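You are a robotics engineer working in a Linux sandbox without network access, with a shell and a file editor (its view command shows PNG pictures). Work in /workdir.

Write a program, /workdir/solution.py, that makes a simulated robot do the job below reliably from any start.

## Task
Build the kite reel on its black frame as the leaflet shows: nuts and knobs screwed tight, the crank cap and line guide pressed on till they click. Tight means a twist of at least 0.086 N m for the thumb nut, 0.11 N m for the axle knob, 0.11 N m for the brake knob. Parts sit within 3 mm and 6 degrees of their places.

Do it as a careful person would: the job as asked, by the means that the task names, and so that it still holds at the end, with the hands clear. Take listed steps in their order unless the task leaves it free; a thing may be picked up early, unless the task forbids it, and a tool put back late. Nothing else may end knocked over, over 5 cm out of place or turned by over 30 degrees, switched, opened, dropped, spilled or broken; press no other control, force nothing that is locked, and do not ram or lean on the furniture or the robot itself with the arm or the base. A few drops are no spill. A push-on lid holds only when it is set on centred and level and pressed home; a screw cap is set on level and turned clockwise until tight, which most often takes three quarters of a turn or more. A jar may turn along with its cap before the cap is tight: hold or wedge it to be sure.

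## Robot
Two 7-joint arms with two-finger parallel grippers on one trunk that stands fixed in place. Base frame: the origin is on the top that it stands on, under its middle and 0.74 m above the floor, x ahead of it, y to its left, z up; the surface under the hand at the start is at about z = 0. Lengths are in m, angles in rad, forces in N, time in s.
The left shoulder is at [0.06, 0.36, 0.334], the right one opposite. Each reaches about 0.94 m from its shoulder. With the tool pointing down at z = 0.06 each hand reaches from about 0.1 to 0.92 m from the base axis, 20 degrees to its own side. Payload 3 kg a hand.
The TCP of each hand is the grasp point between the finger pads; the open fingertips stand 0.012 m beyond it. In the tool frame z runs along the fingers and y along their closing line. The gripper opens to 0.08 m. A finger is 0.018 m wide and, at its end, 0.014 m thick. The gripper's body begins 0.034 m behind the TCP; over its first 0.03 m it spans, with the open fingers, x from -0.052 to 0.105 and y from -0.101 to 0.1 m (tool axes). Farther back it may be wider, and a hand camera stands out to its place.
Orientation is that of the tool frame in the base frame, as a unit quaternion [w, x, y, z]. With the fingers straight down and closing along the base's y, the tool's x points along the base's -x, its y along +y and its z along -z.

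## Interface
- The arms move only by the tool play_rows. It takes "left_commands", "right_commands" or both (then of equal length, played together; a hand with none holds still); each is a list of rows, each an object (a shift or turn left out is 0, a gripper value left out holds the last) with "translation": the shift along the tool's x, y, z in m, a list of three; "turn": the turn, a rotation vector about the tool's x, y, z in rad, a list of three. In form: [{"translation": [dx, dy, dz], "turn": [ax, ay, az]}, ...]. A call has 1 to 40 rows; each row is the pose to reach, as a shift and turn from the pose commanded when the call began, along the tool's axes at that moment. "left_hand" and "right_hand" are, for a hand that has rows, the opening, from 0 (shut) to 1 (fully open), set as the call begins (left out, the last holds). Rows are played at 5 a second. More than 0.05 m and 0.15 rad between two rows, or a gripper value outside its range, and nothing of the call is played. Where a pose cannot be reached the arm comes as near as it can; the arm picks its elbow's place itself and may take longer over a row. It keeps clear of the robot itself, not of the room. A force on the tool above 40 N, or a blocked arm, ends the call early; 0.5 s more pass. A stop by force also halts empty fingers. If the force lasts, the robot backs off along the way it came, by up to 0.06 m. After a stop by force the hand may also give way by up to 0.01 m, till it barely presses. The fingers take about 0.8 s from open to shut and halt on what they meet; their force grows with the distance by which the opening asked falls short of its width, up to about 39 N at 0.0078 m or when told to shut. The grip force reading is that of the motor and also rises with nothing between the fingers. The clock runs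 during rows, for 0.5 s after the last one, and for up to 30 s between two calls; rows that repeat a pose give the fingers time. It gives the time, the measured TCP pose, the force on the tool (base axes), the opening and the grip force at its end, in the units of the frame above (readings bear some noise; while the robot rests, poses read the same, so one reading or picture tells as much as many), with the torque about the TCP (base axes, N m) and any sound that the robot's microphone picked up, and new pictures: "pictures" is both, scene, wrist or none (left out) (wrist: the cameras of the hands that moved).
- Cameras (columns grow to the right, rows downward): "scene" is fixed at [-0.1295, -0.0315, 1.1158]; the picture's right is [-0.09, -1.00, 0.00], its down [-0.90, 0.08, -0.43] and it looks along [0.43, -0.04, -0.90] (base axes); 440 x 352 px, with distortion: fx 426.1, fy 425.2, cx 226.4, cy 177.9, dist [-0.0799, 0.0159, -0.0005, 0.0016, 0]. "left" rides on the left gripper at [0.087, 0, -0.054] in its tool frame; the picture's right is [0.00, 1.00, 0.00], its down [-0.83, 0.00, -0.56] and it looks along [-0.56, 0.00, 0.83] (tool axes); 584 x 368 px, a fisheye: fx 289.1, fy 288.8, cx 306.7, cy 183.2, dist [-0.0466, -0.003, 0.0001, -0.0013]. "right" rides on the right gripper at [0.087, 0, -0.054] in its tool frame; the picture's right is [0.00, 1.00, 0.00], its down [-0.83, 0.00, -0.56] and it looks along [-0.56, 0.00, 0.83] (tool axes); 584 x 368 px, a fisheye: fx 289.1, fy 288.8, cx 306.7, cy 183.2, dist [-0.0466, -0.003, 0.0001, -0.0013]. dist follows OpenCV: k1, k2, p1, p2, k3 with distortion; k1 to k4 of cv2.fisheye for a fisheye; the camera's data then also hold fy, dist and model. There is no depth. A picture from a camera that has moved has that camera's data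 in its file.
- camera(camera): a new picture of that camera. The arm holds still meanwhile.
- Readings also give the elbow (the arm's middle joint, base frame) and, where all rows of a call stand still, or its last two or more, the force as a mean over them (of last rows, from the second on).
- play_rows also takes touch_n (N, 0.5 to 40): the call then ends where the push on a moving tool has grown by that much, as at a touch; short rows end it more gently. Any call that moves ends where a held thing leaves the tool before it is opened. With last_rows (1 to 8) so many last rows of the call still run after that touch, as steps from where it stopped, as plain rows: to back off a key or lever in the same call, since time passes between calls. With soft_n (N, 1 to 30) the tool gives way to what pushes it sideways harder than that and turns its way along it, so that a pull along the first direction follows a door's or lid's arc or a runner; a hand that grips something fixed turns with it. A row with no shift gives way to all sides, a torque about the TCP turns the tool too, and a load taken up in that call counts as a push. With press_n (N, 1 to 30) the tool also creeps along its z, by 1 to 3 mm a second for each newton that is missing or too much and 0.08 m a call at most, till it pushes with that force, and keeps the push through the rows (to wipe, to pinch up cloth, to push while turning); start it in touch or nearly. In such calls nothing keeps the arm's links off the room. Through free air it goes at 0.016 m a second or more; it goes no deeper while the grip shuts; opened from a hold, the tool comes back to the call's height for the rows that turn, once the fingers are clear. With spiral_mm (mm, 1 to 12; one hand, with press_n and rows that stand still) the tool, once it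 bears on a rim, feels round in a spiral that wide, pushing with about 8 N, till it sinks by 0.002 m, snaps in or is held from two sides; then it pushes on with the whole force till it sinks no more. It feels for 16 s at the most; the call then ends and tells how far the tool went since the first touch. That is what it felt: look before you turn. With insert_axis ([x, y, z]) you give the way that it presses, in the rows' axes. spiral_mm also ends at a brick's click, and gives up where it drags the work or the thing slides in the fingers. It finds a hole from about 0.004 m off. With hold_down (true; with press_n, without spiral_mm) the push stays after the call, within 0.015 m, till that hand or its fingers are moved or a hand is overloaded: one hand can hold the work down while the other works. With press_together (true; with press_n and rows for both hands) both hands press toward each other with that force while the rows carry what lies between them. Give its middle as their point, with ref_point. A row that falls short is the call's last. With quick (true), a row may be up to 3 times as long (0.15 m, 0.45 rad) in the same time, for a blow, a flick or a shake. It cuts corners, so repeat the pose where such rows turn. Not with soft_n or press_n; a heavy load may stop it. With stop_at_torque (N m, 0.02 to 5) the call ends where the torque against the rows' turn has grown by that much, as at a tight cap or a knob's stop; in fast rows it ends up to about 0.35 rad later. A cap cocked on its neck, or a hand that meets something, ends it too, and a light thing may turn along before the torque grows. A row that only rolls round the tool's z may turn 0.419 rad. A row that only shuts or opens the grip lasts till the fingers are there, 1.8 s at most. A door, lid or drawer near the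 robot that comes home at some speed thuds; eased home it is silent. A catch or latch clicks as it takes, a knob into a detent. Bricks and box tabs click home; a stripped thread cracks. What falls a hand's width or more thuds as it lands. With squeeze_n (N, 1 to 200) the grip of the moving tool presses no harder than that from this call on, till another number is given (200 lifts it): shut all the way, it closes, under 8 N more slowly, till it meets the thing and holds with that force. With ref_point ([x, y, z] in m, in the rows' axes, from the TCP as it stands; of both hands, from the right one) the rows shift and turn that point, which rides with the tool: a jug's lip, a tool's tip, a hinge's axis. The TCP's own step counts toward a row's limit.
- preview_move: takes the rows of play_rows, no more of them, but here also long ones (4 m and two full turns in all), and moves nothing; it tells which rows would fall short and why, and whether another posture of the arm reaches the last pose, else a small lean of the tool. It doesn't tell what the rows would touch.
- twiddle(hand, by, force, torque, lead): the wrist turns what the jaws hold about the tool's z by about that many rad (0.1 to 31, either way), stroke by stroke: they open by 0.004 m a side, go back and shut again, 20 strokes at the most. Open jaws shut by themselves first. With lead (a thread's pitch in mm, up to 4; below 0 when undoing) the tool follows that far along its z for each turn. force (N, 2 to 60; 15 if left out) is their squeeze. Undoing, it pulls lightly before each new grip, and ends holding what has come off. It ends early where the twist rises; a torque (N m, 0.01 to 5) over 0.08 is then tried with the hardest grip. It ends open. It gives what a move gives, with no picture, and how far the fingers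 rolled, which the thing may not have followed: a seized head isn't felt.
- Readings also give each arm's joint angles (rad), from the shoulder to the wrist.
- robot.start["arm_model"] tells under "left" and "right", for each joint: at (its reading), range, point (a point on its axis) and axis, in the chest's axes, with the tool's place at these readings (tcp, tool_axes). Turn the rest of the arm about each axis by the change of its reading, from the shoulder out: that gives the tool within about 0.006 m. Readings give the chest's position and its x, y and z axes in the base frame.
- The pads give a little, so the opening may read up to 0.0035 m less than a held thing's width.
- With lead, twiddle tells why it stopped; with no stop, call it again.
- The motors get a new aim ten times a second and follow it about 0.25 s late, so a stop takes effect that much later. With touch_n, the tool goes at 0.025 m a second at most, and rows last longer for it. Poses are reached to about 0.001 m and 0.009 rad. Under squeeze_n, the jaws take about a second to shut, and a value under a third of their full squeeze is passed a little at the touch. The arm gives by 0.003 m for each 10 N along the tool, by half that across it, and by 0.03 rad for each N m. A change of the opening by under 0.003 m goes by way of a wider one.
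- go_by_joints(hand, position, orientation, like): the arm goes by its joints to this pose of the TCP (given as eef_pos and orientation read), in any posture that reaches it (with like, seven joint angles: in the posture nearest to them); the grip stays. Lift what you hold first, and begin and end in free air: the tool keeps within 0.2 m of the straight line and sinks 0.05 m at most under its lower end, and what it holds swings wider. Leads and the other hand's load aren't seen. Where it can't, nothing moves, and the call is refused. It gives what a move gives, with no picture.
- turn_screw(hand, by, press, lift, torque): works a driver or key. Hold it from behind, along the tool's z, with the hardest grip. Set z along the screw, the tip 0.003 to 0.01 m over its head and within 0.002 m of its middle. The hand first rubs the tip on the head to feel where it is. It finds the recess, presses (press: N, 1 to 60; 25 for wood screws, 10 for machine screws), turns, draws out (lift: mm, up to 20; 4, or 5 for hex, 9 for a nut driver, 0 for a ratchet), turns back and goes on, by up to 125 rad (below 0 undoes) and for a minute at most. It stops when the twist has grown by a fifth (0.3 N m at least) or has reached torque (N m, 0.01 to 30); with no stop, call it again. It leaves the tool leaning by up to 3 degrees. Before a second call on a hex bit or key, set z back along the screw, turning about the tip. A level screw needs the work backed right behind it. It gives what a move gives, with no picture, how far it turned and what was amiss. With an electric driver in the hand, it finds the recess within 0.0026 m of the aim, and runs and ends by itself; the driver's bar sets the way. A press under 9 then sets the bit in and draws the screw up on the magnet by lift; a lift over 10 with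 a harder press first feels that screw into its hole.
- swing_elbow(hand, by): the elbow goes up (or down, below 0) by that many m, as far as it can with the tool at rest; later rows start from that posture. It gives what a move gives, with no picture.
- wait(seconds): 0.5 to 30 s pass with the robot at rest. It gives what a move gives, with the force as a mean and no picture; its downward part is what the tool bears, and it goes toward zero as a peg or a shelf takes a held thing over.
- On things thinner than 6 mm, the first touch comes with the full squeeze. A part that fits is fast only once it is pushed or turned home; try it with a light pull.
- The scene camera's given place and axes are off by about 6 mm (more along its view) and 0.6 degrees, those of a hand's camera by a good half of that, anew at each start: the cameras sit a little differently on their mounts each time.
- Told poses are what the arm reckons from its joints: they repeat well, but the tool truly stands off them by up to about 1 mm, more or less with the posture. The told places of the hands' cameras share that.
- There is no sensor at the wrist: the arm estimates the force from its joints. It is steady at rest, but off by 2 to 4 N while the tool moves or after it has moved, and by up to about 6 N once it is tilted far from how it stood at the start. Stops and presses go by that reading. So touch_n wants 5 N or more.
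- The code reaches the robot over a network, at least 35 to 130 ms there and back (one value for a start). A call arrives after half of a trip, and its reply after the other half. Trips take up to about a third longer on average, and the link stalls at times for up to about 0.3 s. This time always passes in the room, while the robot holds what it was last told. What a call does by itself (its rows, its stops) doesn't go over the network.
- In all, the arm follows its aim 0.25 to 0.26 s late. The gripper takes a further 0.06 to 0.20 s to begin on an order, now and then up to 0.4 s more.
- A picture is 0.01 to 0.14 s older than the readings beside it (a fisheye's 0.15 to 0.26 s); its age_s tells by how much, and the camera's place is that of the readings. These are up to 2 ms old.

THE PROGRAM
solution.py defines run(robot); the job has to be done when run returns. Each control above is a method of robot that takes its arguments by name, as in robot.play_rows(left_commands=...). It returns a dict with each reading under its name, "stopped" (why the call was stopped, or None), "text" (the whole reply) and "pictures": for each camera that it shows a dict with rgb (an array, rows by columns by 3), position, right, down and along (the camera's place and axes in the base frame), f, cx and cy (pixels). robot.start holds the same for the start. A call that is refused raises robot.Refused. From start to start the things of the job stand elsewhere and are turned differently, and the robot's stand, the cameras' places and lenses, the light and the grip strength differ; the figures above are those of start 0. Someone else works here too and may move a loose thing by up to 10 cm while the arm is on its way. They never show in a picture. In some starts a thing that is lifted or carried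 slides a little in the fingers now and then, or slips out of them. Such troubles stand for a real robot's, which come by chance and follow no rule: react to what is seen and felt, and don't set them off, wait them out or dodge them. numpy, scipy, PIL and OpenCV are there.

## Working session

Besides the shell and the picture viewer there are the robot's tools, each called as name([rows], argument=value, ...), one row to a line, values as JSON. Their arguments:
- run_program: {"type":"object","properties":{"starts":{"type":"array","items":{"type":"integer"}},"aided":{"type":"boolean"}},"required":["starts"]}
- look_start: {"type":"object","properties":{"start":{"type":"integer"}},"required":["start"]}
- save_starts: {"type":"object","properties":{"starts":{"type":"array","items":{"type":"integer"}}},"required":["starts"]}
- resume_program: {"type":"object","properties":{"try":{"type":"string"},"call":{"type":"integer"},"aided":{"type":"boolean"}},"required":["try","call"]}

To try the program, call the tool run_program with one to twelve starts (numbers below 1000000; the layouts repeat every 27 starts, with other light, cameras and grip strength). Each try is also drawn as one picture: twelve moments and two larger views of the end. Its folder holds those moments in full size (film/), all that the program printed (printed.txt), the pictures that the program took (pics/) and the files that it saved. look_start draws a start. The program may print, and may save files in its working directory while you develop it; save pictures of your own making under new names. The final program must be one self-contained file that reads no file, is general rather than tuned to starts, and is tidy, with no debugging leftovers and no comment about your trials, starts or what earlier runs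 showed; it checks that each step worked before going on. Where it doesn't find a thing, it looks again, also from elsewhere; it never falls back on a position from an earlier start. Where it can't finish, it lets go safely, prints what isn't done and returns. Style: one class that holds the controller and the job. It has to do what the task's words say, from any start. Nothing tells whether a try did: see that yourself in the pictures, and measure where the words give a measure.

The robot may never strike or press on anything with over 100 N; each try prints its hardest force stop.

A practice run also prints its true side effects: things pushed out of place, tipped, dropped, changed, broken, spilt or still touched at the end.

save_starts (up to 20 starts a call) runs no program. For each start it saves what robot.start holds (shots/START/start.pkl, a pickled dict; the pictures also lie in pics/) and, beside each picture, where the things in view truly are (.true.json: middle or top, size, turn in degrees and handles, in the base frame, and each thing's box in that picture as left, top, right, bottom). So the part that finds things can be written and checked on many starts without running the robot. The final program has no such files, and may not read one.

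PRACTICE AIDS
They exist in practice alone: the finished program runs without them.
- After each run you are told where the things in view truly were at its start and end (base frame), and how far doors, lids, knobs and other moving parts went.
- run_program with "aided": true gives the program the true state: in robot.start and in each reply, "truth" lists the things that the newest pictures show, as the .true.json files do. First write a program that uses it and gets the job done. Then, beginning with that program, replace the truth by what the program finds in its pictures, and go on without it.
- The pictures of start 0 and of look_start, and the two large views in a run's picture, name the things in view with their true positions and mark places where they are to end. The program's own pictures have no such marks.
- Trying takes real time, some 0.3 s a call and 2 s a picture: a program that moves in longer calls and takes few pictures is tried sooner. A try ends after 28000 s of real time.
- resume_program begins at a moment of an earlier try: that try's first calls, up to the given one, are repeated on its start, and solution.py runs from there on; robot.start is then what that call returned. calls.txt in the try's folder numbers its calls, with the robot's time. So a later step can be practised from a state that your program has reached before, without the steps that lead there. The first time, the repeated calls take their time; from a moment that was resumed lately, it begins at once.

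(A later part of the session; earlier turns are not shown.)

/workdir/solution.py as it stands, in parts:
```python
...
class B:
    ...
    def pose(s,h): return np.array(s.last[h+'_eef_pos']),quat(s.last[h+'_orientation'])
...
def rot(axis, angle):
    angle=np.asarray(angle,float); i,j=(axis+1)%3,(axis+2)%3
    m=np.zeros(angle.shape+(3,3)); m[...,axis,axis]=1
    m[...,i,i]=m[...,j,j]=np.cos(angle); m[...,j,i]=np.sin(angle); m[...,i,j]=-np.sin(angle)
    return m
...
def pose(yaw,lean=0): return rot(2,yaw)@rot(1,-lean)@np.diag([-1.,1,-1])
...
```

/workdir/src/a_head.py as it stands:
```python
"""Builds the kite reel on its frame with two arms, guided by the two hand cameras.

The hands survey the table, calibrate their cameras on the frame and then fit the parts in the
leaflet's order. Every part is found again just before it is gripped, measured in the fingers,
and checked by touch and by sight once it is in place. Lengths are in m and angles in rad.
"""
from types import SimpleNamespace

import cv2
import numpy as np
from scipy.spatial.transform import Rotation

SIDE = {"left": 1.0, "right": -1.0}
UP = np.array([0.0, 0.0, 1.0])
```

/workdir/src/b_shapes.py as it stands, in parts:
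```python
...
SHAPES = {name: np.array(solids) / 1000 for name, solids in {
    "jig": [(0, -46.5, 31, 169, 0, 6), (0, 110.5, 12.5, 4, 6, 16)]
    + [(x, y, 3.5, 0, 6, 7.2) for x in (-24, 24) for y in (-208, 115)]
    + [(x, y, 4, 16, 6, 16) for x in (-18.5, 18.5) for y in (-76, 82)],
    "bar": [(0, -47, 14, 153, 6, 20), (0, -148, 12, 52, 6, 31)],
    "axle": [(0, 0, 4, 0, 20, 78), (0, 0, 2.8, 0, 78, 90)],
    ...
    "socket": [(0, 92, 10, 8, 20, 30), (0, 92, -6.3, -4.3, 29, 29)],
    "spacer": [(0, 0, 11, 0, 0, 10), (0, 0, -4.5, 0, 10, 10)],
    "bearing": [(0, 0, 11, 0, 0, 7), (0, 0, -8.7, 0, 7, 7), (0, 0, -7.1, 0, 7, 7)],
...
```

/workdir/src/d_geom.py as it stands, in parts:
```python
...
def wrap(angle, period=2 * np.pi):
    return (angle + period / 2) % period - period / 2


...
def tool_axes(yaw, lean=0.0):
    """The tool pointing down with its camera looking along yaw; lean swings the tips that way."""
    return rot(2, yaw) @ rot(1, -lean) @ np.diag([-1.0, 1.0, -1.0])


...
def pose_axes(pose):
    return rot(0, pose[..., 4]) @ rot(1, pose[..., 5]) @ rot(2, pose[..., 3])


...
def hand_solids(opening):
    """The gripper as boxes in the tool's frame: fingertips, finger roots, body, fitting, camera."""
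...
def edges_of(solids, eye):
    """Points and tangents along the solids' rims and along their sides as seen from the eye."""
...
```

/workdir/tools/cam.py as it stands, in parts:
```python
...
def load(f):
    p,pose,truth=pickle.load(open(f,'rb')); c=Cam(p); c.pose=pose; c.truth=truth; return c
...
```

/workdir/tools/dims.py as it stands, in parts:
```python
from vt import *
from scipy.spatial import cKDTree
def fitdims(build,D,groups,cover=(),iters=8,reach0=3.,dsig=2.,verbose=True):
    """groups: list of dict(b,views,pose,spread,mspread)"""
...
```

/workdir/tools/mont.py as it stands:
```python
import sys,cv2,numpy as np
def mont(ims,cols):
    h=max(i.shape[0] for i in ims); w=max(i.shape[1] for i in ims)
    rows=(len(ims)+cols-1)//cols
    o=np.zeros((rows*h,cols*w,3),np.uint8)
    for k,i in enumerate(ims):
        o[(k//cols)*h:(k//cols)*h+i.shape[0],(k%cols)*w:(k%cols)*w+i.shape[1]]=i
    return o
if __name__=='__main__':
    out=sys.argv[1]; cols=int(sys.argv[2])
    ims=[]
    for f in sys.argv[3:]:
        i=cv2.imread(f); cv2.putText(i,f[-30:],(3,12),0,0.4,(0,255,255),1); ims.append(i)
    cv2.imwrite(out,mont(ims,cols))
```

```bash
cd /workdir && cat solution.py | tail -70; ls runs/004_start0 runs/005_start0 runs/008_start0; cat shots/0/pics/000_scene.true.json | python3 -c "
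import json,sys
d=json.load(sys.stdin)
print(d.keys())
for t in d['things']: print({k:v for k,v in t.items() if k!='box'})"; ls -la start0/pics
```

```text
    for k in range(7):
        p=p+R@OFF[k]; R=R@(rot(1,q[...,k]) if k%2 else rot(2,s*q[...,k])); F.append((p,R))
    F[6]=(p+R[...,2]*.207,R)
    return F
def ik(h,p,R,q7=None):
    s=-SIDE[h]
    if q7 is None: q7=np.arange(LIM[6,0],LIM[6,1],.06)
    q7=np.repeat(q7,4); a=np.tile([1,1,-1,-1],len(q7)//4); b=np.tile([1,-1,1,-1],len(q7)//4)
    R6=R@rot(2,-s*q7); v=np.array([.06,.36*SIDE[h],.334])-(p-.207*R[:,2]+.088*R6[...,0])
    l1,l2=np.hypot(.316,.0825),np.hypot(.384,.0825)
    with np.errstate(invalid='ignore'):
        q4=np.arccos(((v*v).sum(1)-l1*l1-l2*l2)/(2*l1*l2))+np.arctan2(.0825,.316)+np.arctan2(.0825,.384)
        v4=-rot(1,-q4)@(OFF[2]+OFF[3])-OFF[4]; v6=np.einsum('nij,ni->nj',R6,v)
        q6=a*np.arccos(v4[:,2]/np.hypot(v6[:,0],v6[:,2]))-np.arctan2(v6[:,0],v6[:,2])
    q6=(q6+1.8)%(2*np.pi)-1.8
    v5=np.einsum('nij,nj->ni',rot(1,q6),v6)
    t5=np.arctan2(v4[:,1],v4[:,0])-np.arctan2(v5[:,1],v5[:,0]); t5=(t5+np.pi)%(2*np.pi)-np.pi
    R3=R6@rot(1,-q6)@rot(2,-t5)@rot(1,-q4)
    q=np.stack([s*np.arctan2(b*R3[:,1,2],b*R3[:,0,2]),b*np.arccos(np.clip(R3[:,2,2],-1,1)),s*np.arctan2(b*R3[:,2,1],-b*R3[:,2,0]),q4,s*t5,q6,q7],1)
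    return q[np.all((q>LIM[:,0])&(q<LIM[:,1]),1)]
BALLS=[(1,[[0,.055,0,.065],[0,-.055,0,.065],[0,0,.09,.062],[0,0,.16,.06],[0,0,.23,.06]]),
 (3,[[0,.055,0,.058],[0,-.055,0,.058]]),
 (4,[[0,0,-.31,.06],[0,0,-.25,.06],[0,.03,-.2,.055],[0,.075,-.15,.035],[0,.08,-.1,.035],[0,.08,-.05,.04],[0,.065,0,.055]]),
 (5,[[0,0,0,.05]]),
 (6,[[0,0,-.25,.048],[0,0,-.2,.048],[0,0,-.14,.048],[0,.06,-.125,.03],[0,-.06,-.125,.03],[0,-.07,-.065,.036],[0,-.035,-.067,.038],[-.012,0,-.067,.042],[0,.035,-.067,.038],[0,.07,-.065,.036],[.087,0,-.056,.021],[.055,0,-.075,.012],[0,.03,-.01,.024],[0,-.03,-.01,.024]])]
RAD=np.concatenate([np.array(b)[:,3] for _,b in BALLS])
def balls(h,q):
    F=fk(h,q); return np.concatenate([F[k][0][...,None,:]+np.array(b)[:,:3]@np.swapaxes(F[k][1],-1,-2) for k,b in BALLS],-2)
BODY=np.array([[x,y*s+dy,z,r] for s in (1,-1) for y in (.36,) for x,dy,z,r in [(.06,0,.03,.075),(.06,0,.09,.07),(.06,0,.15,.062),(.06,0,.21,.062),(.06,0,.27,.065),(-.02,.035,.02,.065),(-.02,-.035,.02,.065),(-.02,0,.07,.065)]]+[[0,0,.03,.055],[0,0,.08,.055],[.04,0,.11,.035]]+[[-.02-.05*z,0,z,.03] for z in np.arange(.15,1,.05)])
def gap(c,r,O): return (np.linalg.norm(c[...,:,None,:]-O[...,None,:,:3],axis=-1)-r[:,None]-O[...,None,:,3]).min((-1,-2))
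def clear(h,q,qo):
    c=balls(h,q); o='left' if h=='right' else 'right'
    O=np.vstack([BODY,np.c_[balls(o,qo),RAD]]); own=np.concatenate([c,np.broadcast_to(RAD[:,None],c.shape[:-1]+(1,))],-1)
    return np.stack([gap(c[...,5:,:],RAD[5:],O),gap(c[...,14:,:],RAD[14:],own[...,:5,:]),gap(c[...,20:,:],RAD[20:],own[...,5:13,:]),(c[...,:27,2]-RAD[:27]).min(-1)],-1)
def pose(yaw,lean=0): return rot(2,yaw)@rot(1,-lean)@np.diag([-1.,1,-1])
def run(robot):
    b=B(robot)
    park=np.array([-1.1,-.3,0,2.2,0,1.24,-.3])
    T={t['name']:t for t in robot.start['truth']}
    def gq(h,q):
        p,R=fk(h,q)[6]
        return b.call('go_by_joints',hand=h,position=p.tolist(),orientation=toq(R),like=list(map(float,q)))
    def gj(h,p,R):
        p=np.array(p,float); Q=ik(h,p,R,np.arange(LIM[6,0],LIM[6,1],.02))
        m=np.minimum(Q-LIM[:,0],LIM[:,1]-Q).min(1)
        c=np.abs(Q[:,2])+np.abs(Q[:,4])+10*np.maximum(0,.2-m)+50*np.maximum(0,.04-clear(h,Q,park).min(1))
        try: return gq(h,Q[c.argmin()])
        except robot.Refused as e: print('REFUSED',h,p,e)
    for h in SIDE:
        p,R=b.pose(h); b.move(h,[p[0],p[1],.36],R)
    for h in sorted(SIDE,key=lambda h:-SIDE[h]*b.pose(h)[0][1]): gq(h,park)
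    for h,s in SIDE.items():
        for i,(x,y,yaw) in enumerate([(.36,.58,0),(.33,.08,0),(.36,.10,np.pi),(.46,.36,np.pi),(.33,.64,np.pi)]):
            gj(h,[x,y*s,.33],pose(yaw)); b.look(h,f'sv_{h}_{i}')
            T.update({t['name']:t for t in b.last['truth']})
        gq(h,park)
    A=np.array(T['reel frame']['centre'])*[1,1,0]+[0,.047,0]
    for h,s in SIDE.items():
        gj(h,A+[0,0,.25],pose(0))
        for i,(d,yaw,l) in enumerate([((0,0,.19),0,0),((0.02,0,.12),0,0),((0,0,.125),-s*np.pi/2,0),((0,0,.17),-s*np.pi/2,0),((0,0,.125),np.pi,0),((0,0,.17),np.pi,0),((0,0,.17),s*np.pi/2,0),((0,0,.125),s*np.pi/2,0),((0.01,0,.14),0,-.4),((0.02,0.09,.1),0,0)]):
            gj(h,A+d,pose(yaw,l)); b.look(h,f'cal_{h}_{i}')
        # servo test
        tgt=A+[0,0,.16]; gj(h,tgt,pose(0)); 
        for k in range(4):
            print(h,'err',np.round((b.pose(h)[0]-tgt)*1000,1),np.round(Rot.from_matrix(b.pose(h)[1]@DOWN.T).as_rotvec()*1000))
            e=DOWN.T@(tgt-b.pose(h)[0]); b.call('play_rows',**{h+'_commands':[{'translation':e.tolist()}]*2})
        for k in range(5):
            b.call('play_rows',**{h+'_commands':[{'translation':[0,0,.005]},{'translation':[0,0,.01]}]})
            print(h,'down',np.round((b.pose(h)[0]-tgt)*1000,1),np.round(Rot.from_matrix(b.pose(h)[1]@DOWN.T).as_rotvec()*1000),b.last[h+'_ft_force'],b.last[h+'_joint angles'])
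        b.move(h,A+[0,0,.3],DOWN); gq(h,park)
runs/004_start0:
calls.txt
film
film.png
leaf_0.13_-0.096.pkl
leaf_0.13_-0.096.png
leaf_0.13_-0.23.pkl
leaf_0.13_-0.23.png
leaf_0.13_0.04.pkl
leaf_0.13_0.04.png
leaf_0.19_-0.096.pkl
leaf_0.19_-0.096.png
leaf_0.19_-0.23.pkl
leaf_0.19_-0.23.png
leaf_0.19_0.04.pkl
leaf_0.19_0.04.png
leaf_0.25_-0.096.pkl
leaf_0.25_-0.096.png
leaf_0.25_-0.23.pkl
leaf_0.25_-0.23.png
leaf_0.25_0.04.pkl
leaf_0.25_0.04.png
leaf_all.pkl
leaf_all.png
part0.pkl
part0.png
part1.pkl
part1.png
part2.pkl
part2.png
part3.pkl
part3.png
part4.pkl
part4.png
part5.pkl
part5.png
part6.pkl
part6.png
partr0.pkl
partr0.png
partr1.pkl
partr1.png
partr2.pkl
partr2.png
partr3.pkl
partr3.png
partr4.pkl
partr4.png
pics
printed.txt
solution.py

runs/005_start0:
axle.pkl
axle.png
bearing.pkl
bearing.png
blue.pkl
blue.png
blue2.pkl
blue2.png
brake.pkl
brake.png
calls.txt
cap.pkl
cap.png
film
film.png
guide.pkl
guide.png
hand1.pkl
hand1.png
hand2.pkl
hand2.png
hand3.pkl
hand3.png
pics
printed.txt
red.pkl
red.png
red2.pkl
red2.png
socket.pkl
socket.png
socket2.pkl
socket2.png
solution.py

runs/008_start0:
cal_left_0.pkl
cal_left_0.png
cal_left_1.pkl
cal_left_1.png
cal_left_2.pkl
cal_left_2.png
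cal_left_3.pkl
cal_left_3.png
cal_left_4.pkl
cal_left_4.png
cal_left_5.pkl
cal_left_5.png
cal_left_6.pkl
cal_left_6.png
cal_left_7.pkl
cal_left_7.png
cal_left_8.pkl
cal_left_8.png
cal_left_9.pkl
cal_left_9.png
cal_right_0.pkl
cal_right_0.png
cal_right_1.pkl
cal_right_1.png
cal_right_2.pkl
cal_right_2.png
cal_right_3.pkl
cal_right_3.png
cal_right_4.pkl
cal_right_4.png
cal_right_5.pkl
cal_right_5.png
cal_right_6.pkl
cal_right_6.png
cal_right_7.pkl
cal_right_7.png
cal_right_8.pkl
cal_right_8.png
cal_right_9.pkl
cal_right_9.png
calls.txt
film
film.png
pics
printed.txt
solution.py
sv_left_0.pkl
sv_left_0.png
sv_left_1.pkl
sv_left_1.png
sv_left_2.pkl
sv_left_2.png
sv_left_3.pkl
sv_left_3.png
sv_left_4.pkl
sv_left_4.png
sv_right_0.pkl
sv_right_0.png
sv_right_1.pkl
sv_right_1.png
sv_right_2.pkl
sv_right_2.png
sv_right_3.pkl
sv_right_3.png
sv_right_4.pkl
sv_right_4.png
dict_keys(['time_s', 'things'])
{'name': 'reel spacer', 'centre': [0.451, -0.102, 0.005], 'size': [0.022, 0.022, 0.01], 'yaw': -179.0, 'tilt': 0, 'foot_top_z': [0.0, 0.01]}
{'name': 'studded flange', 'centre': [0.429, 0.158, 0.022], 'size': [0.14, 0.14, 0.044], 'yaw': -86.0, 'tilt': 0, 'foot_top_z': [0.0, 0.044]}
{'name': 'line spool', 'centre': [0.254, 0.297, 0.013], 'size': [0.116, 0.114, 0.026], 'yaw': -49.0, 'tilt': 0, 'foot_top_z': [0.0, 0.026]}
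{'name': 'crank flange', 'centre': [0.42, -0.374, 0.023], 'size': [0.14, 0.14, 0.046], 'yaw': 40.0, 'tilt': 0, 'foot_top_z': [0.0, 0.046]}
{'name': 'ball bearing', 'centre': [0.445, 0.366, 0.004], 'size': [0.022, 0.022, 0.007], 'yaw': -153.0, 'tilt': 0, 'foot_top_z': [0.0, 0.007]}
{'name': 'ball bearing', 'centre': [0.497, -0.064, 0.004], 'size': [0.022, 0.022, 0.007], 'yaw': 21.0, 'tilt': 0, 'foot_top_z': [0.0, 0.007]}
{'name': 'crank grip', 'centre': [0.244, -0.064, 0.017], 'size': [0.02, 0.02, 0.034], 'yaw': -37.0, 'tilt': 0, 'foot_top_z': [0.0, 0.034]}
{'name': 'thumb nut', 'centre': [0.25, -0.182, 0.009], 'size': [0.019, 0.019, 0.017], 'yaw': 112.0, 'tilt': 0, 'foot_top_z': [0.0, 0.017]}
{'name': 'thumb nut', 'centre': [0.408, -0.221, 0.009], 'size': [0.019, 0.019, 0.017], 'yaw': -7.0, 'tilt': 0, 'foot_top_z': [0.0, 0.017]}
{'name': 'thumb nut', 'centre': [0.409, -0.514, 0.009], 'size': [0.019, 0.019, 0.017], 'yaw': -22.0, 'tilt': 0, 'foot_top_z': [0.0, 0.017]}
{'name': 'axle knob', 'centre': [0.527, -0.573, 0.01], 'size': [0.03, 0.03, 0.02], 'yaw': -166.0, 'tilt': 0, 'foot_top_z': [0.0, 0.02]}
{'name': 'brake knob', 'centre': [0.332, -0.597, 0.011], 'size': [0.04, 0.04, 0.022], 'yaw': -93.0, 'tilt': 0, 'foot_top_z': [0.0, 0.022]}
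{'name': 'crank cap', 'centre': [0.224, 0.156, 0.006], 'size': [0.016, 0.016, 0.012], 'yaw': 74.0, 'tilt': 0, 'foot_top_z': [0.0, 0.012]}
{'name': 'line guide', 'centre': [0.228, -0.108, 0.02], 'size': [0.012, 0.022, 0.04], 'yaw': 159.0, 'tilt': 0, 'foot_top_z': [0.0, 0.04]}
{'name': 'leaflet', 'centre': [0.646, -0.096, 0.133], 'size': [0.42, 0.193, 0.265], 'yaw': -90.0, 'tilt': 0, 'foot_top_z': [0.0, 0.265]}
{'name': 'reel frame', 'centre': [0.335, -0.107, 0.048], 'size': [0.306, 0.028, 0.084], 'yaw': -90.0, 'tilt': 0, 'foot_top_z': [0.006, 0.09]}
total 820
drwxr-xr-x 2 agent agent   4096 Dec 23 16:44 .
drwxr-xr-x 3 agent agent   4096 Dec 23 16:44 ..
-rw-r--r-- 1 agent agent    269 Jan  1  1970 000_left.json
-rw-r--r-- 1 agent agent 327064 Jan  1  1970 000_left.png
-rw-r--r-- 1 agent agent    271 Jan  1  1970 000_right.json
-rw-r--r-- 1 agent agent 260859 Jan  1  1970 000_right.png
-rw-r--r-- 1 agent agent    277 Jan  1  1970 000_scene.json
-rw-r--r-- 1 agent agent 225371 Jan  1  1970 000_scene.png
```

View /workdir/start0/pics/000_scene.png

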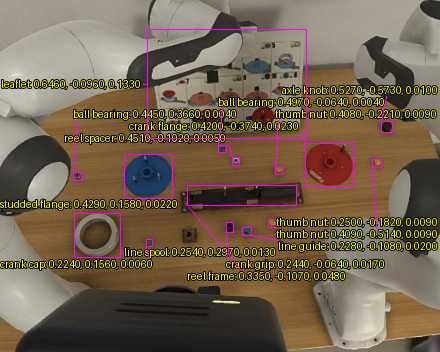

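```bash
cd /workdir && python3 tools/mont.py view/m.png 2 runs/005_start0/blue2.png runs/005_start0/red2.png runs/005_start0/guide.png runs/005_start0/socket2.png runs/004_start0/partr1.png runs/004_start0/partr3.png
```

```text
(no output)
```

View /workdir/view/m.png

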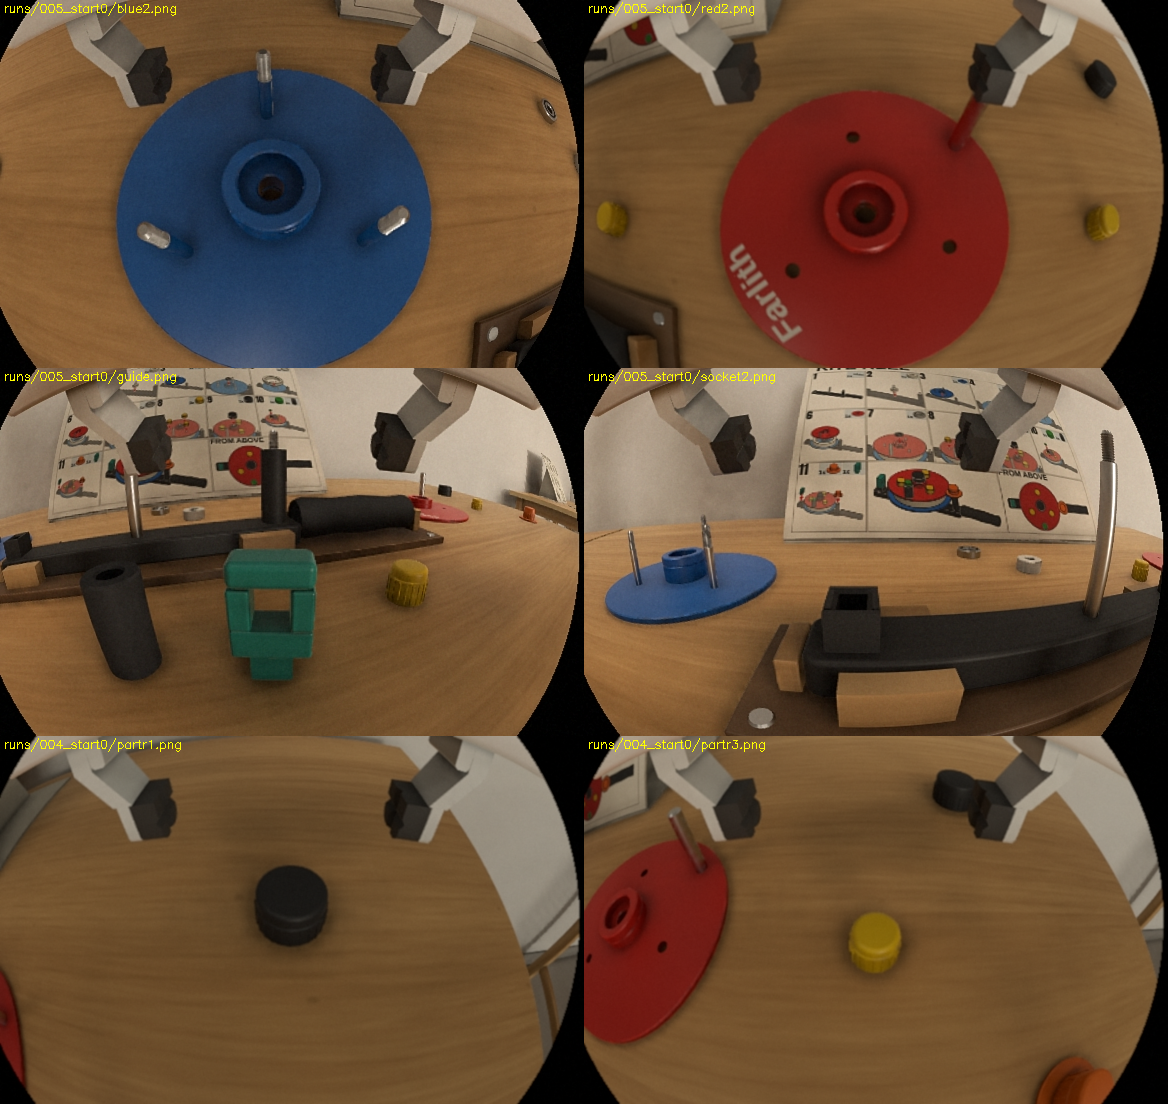

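View /workdir/runs/004_start0/leaf_all.png

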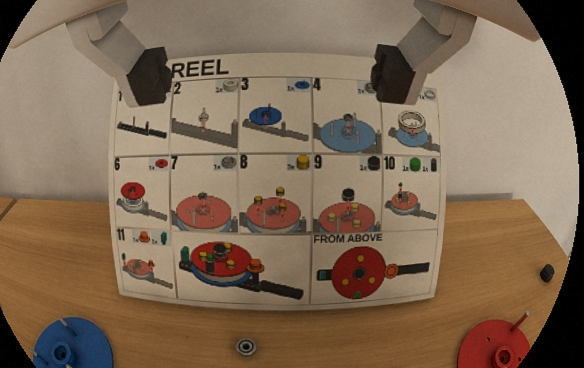

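```bash
cd /workdir && head -30 runs/008_start0/calls.txt | cut -c1-150; python3 - <<'E'
import pickle
s=pickle.load(open('shots/0/start.pkl','rb'))
print(s.keys()); print(s['arm_model']['left'].keys() if isinstance(s['arm_model']['left'],dict) else s['arm_model']['left'])
print(s['arm_model']['left']['joints'][1])
p=s['pictures']['left']; print({k:v for k,v in p.items() if k!='rgb'})
E
```

```text
1 1.0 s play_rows
2 2.4 s play_rows
3 4.5 s go_by_joints
4 8.1 s go_by_joints
5 9.8 s go_by_joints
6 9.8 s camera
7 13.0 s go_by_joints
8 13.1 s camera
9 18.3 s go_by_joints
10 18.4 s camera
11 20.4 s go_by_joints
12 20.6 s camera
13 28.0 s go_by_joints
14 28.1 s camera
15 31.8 s go_by_joints
16 33.4 s go_by_joints
17 33.5 s camera
18 36.6 s go_by_joints
19 36.7 s camera
20 41.9 s go_by_joints
21 42.0 s camera
22 44.0 s go_by_joints
23 44.1 s camera
24 51.6 s go_by_joints
25 51.7 s camera
26 55.4 s go_by_joints
27 59.6 s go_by_joints
28 60.8 s go_by_joints
29 60.9 s camera
30 62.0 s go_by_joints
dict_keys(['stopped', 'text', 'time', 'left_eef_pos', 'left_orientation', 'left_ft_force', 'left_ft_torque', 'left_grip_width', 'left_finger_force', 'left_joint angles', 'left_elbow', 'right_eef_pos', 'right_orientation', 'right_ft_force', 'right_ft_torque', 'right_grip_width', 'right_finger_force', 'right_joint angles', 'right_elbow', 'chest position', 'chest axes', 'pictures', 'arm_model'])
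dict_keys(['at', 'range', 'point', 'axis', 'slides', 'tcp', 'tool_axes'])Traceback (most recent call last):
  File "<stdin>", line 4, in <module>
KeyError: 'joints'
```

```bash
cd /workdir && cat > src/c_robot.py <<'E'

# The arm: offsets from joint to joint, and balls (x, y, z, radius) that cover each link.
SHOULDER = np.array([0.06, 0.36, 0.334])
LINKS = np.array([[0, 0, 0], [0, 0, 0], [0, 0, 0.316], [0.0825, 0, 0], [-0.0825, 0, 0.384],
                  [0, 0, 0], [-0.088, 0, 0]])
TOOL_LENGTH = 0.207
LINK_BALLS = {link: np.array(balls) / 1000 for link, balls in {
    1: [(0, 55, 0, 65), (0, -55, 0, 65), (0, 0, 90, 62), (0, 0, 160, 60), (0, 0, 230, 60)],
    3: [(0, 55, 0, 58), (0, -55, 0, 58)],
    4: [(0, 0, -310, 60), (0, 0, -250, 60), (0, 30, -200, 55), (0, 75, -150, 35),
        (0, 80, -100, 35), (0, 80, -50, 40), (0, 65, 0, 55)],
    5: [(0, 0, 0, 50)],
    6: [(0, 0, -250, 48), (0, 0, -200, 48), (0, 0, -140, 48), (0, 60, -125, 30), (0, -60, -125, 30),
        (0, -70, -65, 36), (0, -35, -67, 38), (-12, 0, -67, 42), (0, 35, -67, 38), (0, 70, -65, 36),
        (87, 0, -56, 21), (55, 0, -75, 12), (0, 30, -10, 24), (0, -30, -10, 24)],
}.items()}
RADII = np.concatenate([balls[:, 3] for balls in LINK_BALLS.values()])
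UPPER_ARM, FOREARM, WRIST, GRIPPER, FINGERS = 0, 5, 14, 20, 27
TRUNK = np.array(
    [(x, side * (360 + y), z, radius) for side in (1, -1) for x, y, z, radius in (
        (60, 0, 30, 75), (60, 0, 90, 70), (60, 0, 150, 62), (60, 0, 210, 62), (60, 0, 270, 65),
        (-20, 35, 20, 65), (-20, -35, 20, 65), (-20, 0, 70, 65))]
    + [(0, 0, 30, 55), (0, 0, 80, 55), (40, 0, 110, 35)]
    + [(-20 - z / 20, 0, z, 30) for z in range(150, 1000, 50)]) / 1000
PARKED = np.array([-1.1, -0.3, 0.0, 2.2, 0.0, 1.24, -0.3])
FINGERTIP, FULL_OPENING = 0.012, 0.08
E
cat > src/e_kin.py <<'E'


def top_points(solids, step=0.004):
    """Points that cover the top faces of the solids."""
    points = []
    for x, y, a, b, _, top in solids[solids[:, 2] > 0]:
        across, along = np.meshgrid(*(np.linspace(-1, 1, int(2 * half / step) + 3)
                                      for half in (a, b or a)))
        shrink = 1.0 if b else np.maximum(1.0, np.hypot(across, along))
        points.append(np.c_[(x + a * across / shrink).ravel(),
                            (y + (b or a) * along / shrink).ravel(), np.full(across.size, top)])
    return np.vstack(points)


def joint_frames(hand, joints):
    """The place and axes of each joint's frame; the last one is the tool's."""
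    joints = np.asarray(joints, float)
    place = np.broadcast_to(SHOULDER * [1, SIDE[hand], 1], joints.shape[:-1] + (3,))
    axes, frames = np.eye(3), []
    for k in range(7):
        place = place + axes @ LINKS[k]
        axes = axes @ (rot(1, joints[..., k]) if k % 2 else rot(2, -SIDE[hand] * joints[..., k]))
        frames.append((place, axes))
    return frames[:6] + [(place + TOOL_LENGTH * axes[..., 2], axes)]


def arm_balls(hand, joints):
    frames = joint_frames(hand, joints)
    return np.concatenate([frames[k][0][..., None, :] + balls[:, :3] @ frames[k][1].swapaxes(-1, -2)
                           for k, balls in LINK_BALLS.items()], -2)


def ball_gap(centres, radii, other_centres, other_radii):
    distances = np.linalg.norm(centres[..., :, None, :] - other_centres[..., None, :, :], axis=-1)
    return (distances - radii[:, None] - other_radii).min((-1, -2))


def postures(hand, position, axes, rolls):
    """Closed-form inverse kinematics: four postures for each angle of the last joint."""
    sense = -SIDE[hand]
    rolls = np.repeat(rolls, 4)
    wrist_way, shoulder_way = np.resize([1, 1, -1, -1], len(rolls)), np.resize([1, -1], len(rolls))
    flange = axes @ rot(2, -sense * rolls)
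    wrist = position - TOOL_LENGTH * axes[:, 2] - flange @ LINKS[6]
    reach = SHOULDER * [1, SIDE[hand], 1] - wrist
    upper, fore = LINKS[2] + LINKS[3], LINKS[4]
    lengths = np.linalg.norm(upper), np.linalg.norm(fore)
    with np.errstate(invalid="ignore"):
        elbow = (np.arccos(((reach ** 2).sum(1) - upper @ upper - fore @ fore) / 2 / np.prod(lengths))
                 + np.arctan2(upper[0], upper[2]) - np.arctan2(fore[0], fore[2]))
        from_elbow = -rot(1, -elbow) @ upper - fore
        from_flange = np.einsum("nij,ni->nj", flange, reach)
        bend = (wrist_way * np.arccos(from_elbow[:, 2] / np.hypot(*from_flange[:, ::2].T))
                - np.arctan2(from_flange[:, 0], from_flange[:, 2]))
    bend = wrap(bend - 1.3) + 1.3
    from_wrist = np.einsum("nij,nj->ni", rot(1, bend), from_flange)
    twist = wrap(np.arctan2(from_elbow[:, 1], from_elbow[:, 0])
                 - np.arctan2(from_wrist[:, 1], from_wrist[:, 0]))
    arm = flange @ rot(1, -bend) @ rot(2, -twist) @ rot(1, -elbow)
    return np.c_[sense * np.arctan2(shoulder_way * arm[:, 1, 2], shoulder_way * arm[:, 0, 2]),
                 shoulder_way * np.arccos(np.clip(arm[:, 2, 2], -1, 1)),
                 sense * np.arctan2(shoulder_way * arm[:, 2, 1], -shoulder_way * arm[:, 2, 0]),
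                 elbow, sense * twist, bend, rolls]
E
cat > src/m_motion.py <<'E'
    # ---------------------------------------------------------------- readings and plain moves

    def call(self, control, **arguments):
        self.reading = getattr(self.robot, control)(**arguments)
        return self.reading

    def tcp(self, hand):
        return np.array(self.reading[hand + "_eef_pos"])

    def tool(self, hand):
        return Rotation.from_quat(np.roll(self.reading[hand + "_orientation"], -1)).as_matrix()

    def joints(self, hand):
        return np.array(self.reading[hand + "_joint angles"])

    def width(self, hand):
        return self.reading[hand + "_grip_width"]

    def took_aim(self, hand, position=None, axes=None):
        """Notes the commanded pose, from which rows count; after a stop it is the measured one."""
        if position is None or np.linalg.norm(position - self.tcp(hand)) > 0.015:
            position, axes = self.tcp(hand), self.tool(hand)
        self.aim[hand] = position, axes

    def move(self, hand, position, axes=None, step=0.04, rest=0, **options):
        """Moves the tool along a straight line; tells whether it went the whole way."""
        start, frame = self.aim[hand]
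        axes = frame if axes is None else axes
        shift, turn = (position - start) @ frame, Rotation.from_matrix(frame.T @ axes).as_rotvec()
        count = min(40 - rest, 1 + int(max(np.linalg.norm(shift) / step, np.linalg.norm(turn) / 0.1)))
        rows = [{"translation": (shift * share).tolist(), "turn": (turn * share).tolist()}
                for share in np.minimum(np.arange(1, count + rest + 1) / count, 1)]
        reply = self.call("play_rows", **{hand + "_commands": rows}, **options)
        self.took_aim(hand, None if reply["stopped"] or "press_n" in options else position, axes)
        return not reply["stopped"]

    def shift(self, hand, by, **options):
        return self.move(hand, self.aim[hand][0] + by, **options)

    def set_opening(self, hand, opening):
        share = float(np.clip(opening / FULL_OPENING, 0, 1))
        self.shift(hand, np.zeros(3), rest=2, **{hand + "_hand": share})

    def settle(self, hand, position, axes):
        """Nudges the tool until the measured pose is this one; joint friction leaves it short."""
        for _ in range(7):
            miss = position - self.tcp(hand)
            turn = Rotation.from_matrix(axes @ self.tool(hand).T).as_rotvec()
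            if np.abs(miss / [1, 1, 2.5]).max() < 0.00026 and np.abs(turn).max() < 0.007:
                return
            self.move(hand, self.aim[hand][0] + 0.6 * miss,
                      Rotation.from_rotvec(0.5 * turn).as_matrix() @ self.aim[hand][1])

    # ---------------------------------------------------------------- planning the way

    def obstacles(self, without=None):
        """Points on top of everything that stands on the table."""
        things = [thing for thing in self.fixtures + self.parts
                  if thing is not without and thing.state != "held"]
        return np.vstack([np.array([[0.0, 0.0, -1.0]])] + [
            thing.pose[:3] + TOPS[thing.kind] @ pose_axes(thing.pose).T for thing in things])

    @staticmethod
    def hand_gap(position, axes, opening, points):
        """The least distance between the points and the gripper on its way down to this pose."""
        local = (points - position) @ axes
        local = local[(np.abs(local[:, :2]) < 0.13).all(1) & (local[:, 2] < 0.04)][:, None]
        x, y, a, b, _, front = hand_solids(opening).T
        outside = np.stack([np.abs(local[..., 0] - x) - a, np.abs(local[..., 1] - y) - b,
                            local[..., 2] - front], -1)
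        gaps = np.linalg.norm(np.maximum(outside, 0), axis=-1) + np.minimum(outside.max(-1), 0)
        return gaps.min(initial=0.025)

    def robot_gap(self, hand, joints):
        """The arm's least distance from the trunk, the other arm and itself."""
        balls = arm_balls(hand, joints)[..., :FINGERS, :]
        other = OTHER[hand]
        centres = np.vstack([TRUNK[:, :3], arm_balls(other, self.joints(other))])
        radii = RADII[:FINGERS]
        return np.min([
            ball_gap(balls[..., FOREARM:, :], radii[FOREARM:], centres, np.r_[TRUNK[:, 3], RADII]),
            ball_gap(balls[..., WRIST:, :], radii[WRIST:], balls[..., :FOREARM, :], radii[:FOREARM]),
            ball_gap(balls[..., GRIPPER:, :], radii[GRIPPER:], balls[..., FOREARM:WRIST - 1, :],
                     radii[FOREARM:WRIST - 1])], axis=0)

    def posture(self, hand, position, axes, room, roll_room=0.15):
        """The plainest clear posture for this pose with its cost, or None if there is none."""
        joints = postures(hand, position, axes, np.arange(*self.limits[6], 0.05))
        margins = np.minimum(joints - self.limits[:, 0], self.limits[:, 1] - joints)
        margins = margins - np.r_[np.full(6, 0.03), roll_room]
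        usable = (margins > 0).all(1)
        costs = (np.abs(joints[:, 2]) + np.abs(joints[:, 4])
                 + 4 * np.maximum(0.25 - margins, 0).sum(1))[usable]
        order = np.argsort(costs)[:40]
        joints, costs = joints[usable][order], costs[order]
        if not len(joints):
            return None
        gaps = np.minimum(self.robot_gap(hand, joints), (
            room.query(arm_balls(hand, joints)[:, :GRIPPER])[0] - RADII[:GRIPPER]).min(1) - 0.01)
        costs = np.where(gaps > 0.003, costs + 30 * np.maximum(0.03 - gaps, 0), np.inf)
        return (joints[costs.argmin()], costs.min()) if costs.min() < 3.5 else None

    def way_gap(self, hand, stops, room):
        """The least clearance of the arm and its load on straight joint paths through the stops."""
        joints = np.vstack([np.linspace(a, b, 3 + int(np.abs(b - a).max() / 0.07))
                            for a, b in zip(stops, stops[1:])])
        balls = arm_balls(hand, joints)
        gaps = [self.robot_gap(hand, joints).min(), (room.query(balls)[0] - RADII).min(),
                (balls[..., 2] - RADII).min() - 0.05]
        if held := self.held[hand]:
            place, axes = joint_frames(hand, joints)[6]
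            rims = edges_of(SHAPES[held.part.kind], UP)[0][::12] @ held.axes.T + held.offset
            rims = place[:, None] + rims @ axes.swapaxes(-1, -2)
            gaps += [room.query(rims)[0].min(),
                     ball_gap(rims, np.zeros(rims.shape[1]), TRUNK[:, :3], TRUNK[:, 3]).min()]
        return min(gaps)

    def go_to_joints(self, hand, goal):
        """Goes to a posture, by way of a stop over the table where the direct way is too close."""
        room, start = cKDTree(self.obstacles()), self.joints(hand)
        wanted = min(0.02, *(self.way_gap(hand, [end, end], room) - 0.003 for end in (start, goal)))
        ways = [[start, goal]]
        if self.way_gap(hand, ways[0], room) < wanted:
            for x, y, z in product((0.25, 0.32, 0.42), (0.08, 0.3, 0.55), (0.2, 0.32)):
                found = self.posture(hand, np.array([x, y * SIDE[hand], z]), tool_axes(0.0), room)
                if found:
                    ways.append([start, np.r_[found[0][:6], (start[6] + goal[6]) / 2], goal])
            ways.sort(key=lambda way: np.linalg.norm(np.diff(way, axis=0)[:, :6], axis=1).sum())
        for way in ways:
            if self.way_gap(hand, way, room) < wanted:
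                continue
            try:
                for joints in way[1:]:
                    place, axes = joint_frames(hand, joints)[6]
                    reply = self.call(
                        "go_by_joints", hand=hand, position=place.tolist(), like=joints.tolist(),
                        orientation=np.roll(Rotation.from_matrix(axes).as_quat(), 1).tolist())
                    self.took_aim(hand, None if reply["stopped"] else place, axes)
                    if reply["stopped"]:
                        return False
                return True
            except self.robot.Refused:
                if np.abs(self.joints(hand) - start).max() > 0.05:
                    return self.go_to_joints(hand, goal)
        return False

    def rise(self, hand, height):
        if self.aim[hand][0][2] < height - 0.002:
            self.shift(hand, UP * (height - self.aim[hand][0][2]))

    def park(self, hand):
        if np.abs(self.joints(hand) - PARKED).max() > 0.05:
            self.rise(hand, TRAVEL_HEIGHT)
            if not self.go_to_joints(hand, PARKED):
                raise RuntimeError(f"the {hand} arm finds no way to its rest")

    def travel(self, hand, position, axes, roll_room=0.15):
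        """Takes the tool over the things on the table to above this pose, and down to it."""
        self.park(OTHER[hand])
        above = np.r_[position[:2], max(position[2], TRAVEL_HEIGHT)]
        found = self.posture(hand, above, axes, cKDTree(self.obstacles()), roll_room)
        if not found:
            return False
        self.rise(hand, TRAVEL_HEIGHT)
        return (self.go_to_joints(hand, found[0])
                and (above[2] == position[2] or self.move(hand, position, axes)))

E
cat > tools/build.py <<'E'
import sys
S=lambda n:open('/workdir/src/'+n+'.py').read()
ORDER=['a_head','b_shapes','c_robot','c_job','d_geom','e_kin','k_class','m_motion','v_vision','w_find','x_skills','z_job']
def text(): 
    import os
    return ''.join(S(n) for n in ORDER if os.path.exists('/workdir/src/'+n+'.py'))
if __name__=='__main__':
    t=text()
    for n in sys.argv[1:]: t+='\n\n'+open('/workdir/dev/'+n+'.py').read()
    compile(t,'s','exec'); open('/workdir/solution.py','w').write(t); print(len(t.splitlines()),'lines')
E
mkdir -p dev
python3 - <<'E'
import re
p='/workdir/src/a_head.py'; t=open(p).read()
t=t.replace("from types import SimpleNamespace\n","from itertools import product\nfrom types import SimpleNamespace\n").replace("from scipy.spatial.transform","from scipy.spatial import cKDTree\nfrom scipy.spatial.transform").replace('UP = np','OTHER = {"left": "right", "right": "left"}\nUP = np')
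open(p,'w').write(t)
p='/workdir/src/b_shapes.py'; t=open(p).read()
a=t.index('    "jig"'); b=t.index('    "spacer"')
t=t[:a]+'''    "jig": [(0, -47, 31.7, 172, 0, 6.6), (0, 110.4, 11.8, 3.5, 6.6, 18.4)]
    + [(x, y, 3.6, 0, 6.6, 7) for x in (-24.1, 24.1) for y in (-210.4, 116.3)]
    + [(x, y, 4.4, 15.1, 6.6, 18.4) for x in (-20.1, 20.1) for y in (-75, 80.25)],
    "bar": [(0, -47, 14, 153, 6, 20), (0, -148, 12, 52, 6, 31)],
    "axle": [(0, 0, 4, 0, 20, 78.3), (0, 0, 3, 0, 78.3, 89.4)],
    "brake post": [(0, -86.2, 8, 0, 20, 65.4), (0, -86.2, 3, 0, 65.4, 76.8)],
    "socket": [(0, 92.2, 9.5, 7.5, 20, 32.4), (0, 92.2, -6.3, -4.3, 31, 31)],
    "stand": [(0, 0, 19, 19, 0, 18)],
    "leaflet": [(2 + z * 0.45, 0, 4, 212, 0, z + 8) for z in range(0, 270, 10)],
'''+t[b:]
open(p,'w').write(t)
E
cat > src/c_job.py <<'E'
CAMERA_PITCH, LENS_CIRCLE, EDGE_TRUST = -0.5982, 1.0, 1.0
TRAVEL_HEIGHT = 0.17
E
cat > src/k_class.py <<'E'


CAMERA_AXES = rot(1, CAMERA_PITCH) @ rot(2, np.pi / 2)
TOPS = {kind: top_points(solids, 0.008 if kind == "leaflet" else 0.004)
        for kind, solids in SHAPES.items()}


class ReelBuilder:
    """The robot's controller and the job of building the reel."""

    def __init__(self, robot):
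        self.robot, self.reading = robot, robot.start
        self.limits = np.array(robot.start["arm_model"]["left"]["range"])
        self.aim = {hand: (self.tcp(hand), self.tool(hand)) for hand in SIDE}
        self.mount = {hand: np.zeros(6) for hand in SIDE}
        self.held = {hand: None for hand in SIDE}
        self.fixtures, self.parts, self.frame = [], [], {}

E
python3 tools/build.py && python3 - <<'E'
import sys,pickle,numpy as np
sys.path.insert(0,'/workdir/tools'); sys.path.insert(0,'/workdir')
import solution as s, kin
st=pickle.load(open('/workdir/shots/0/start.pkl','rb'))
print(st['arm_model']['left']['range'],st['arm_model']['right']['range']==st['arm_model']['left']['range'])
for h in s.SIDE:
    p=np.array([.4,.1,.1]);R=s.tool_axes(.4,.2)
    Q=s.postures(h,p,R,np.arange(-3,2,.1)); Q=Q[np.isfinite(Q).all(1)]
    P,A=s.joint_frames(h,Q)[6]; print(len(Q),np.abs(P-p).max(),np.abs(A-R).max())
E
```

```text
591 lines
[[-2.86234, 2.86234], [-1.72788, 1.72788], [-2.86234, 2.86234], [0.10472, 3.03687], [-2.86234, 2.86234], [-0.57596, 3.12414], [-3.64774, 2.07694]] True
160 3.885780586188048e-16 8.049116928532385e-16
124 5.551115123125783e-16 6.38378239159465e-16
```

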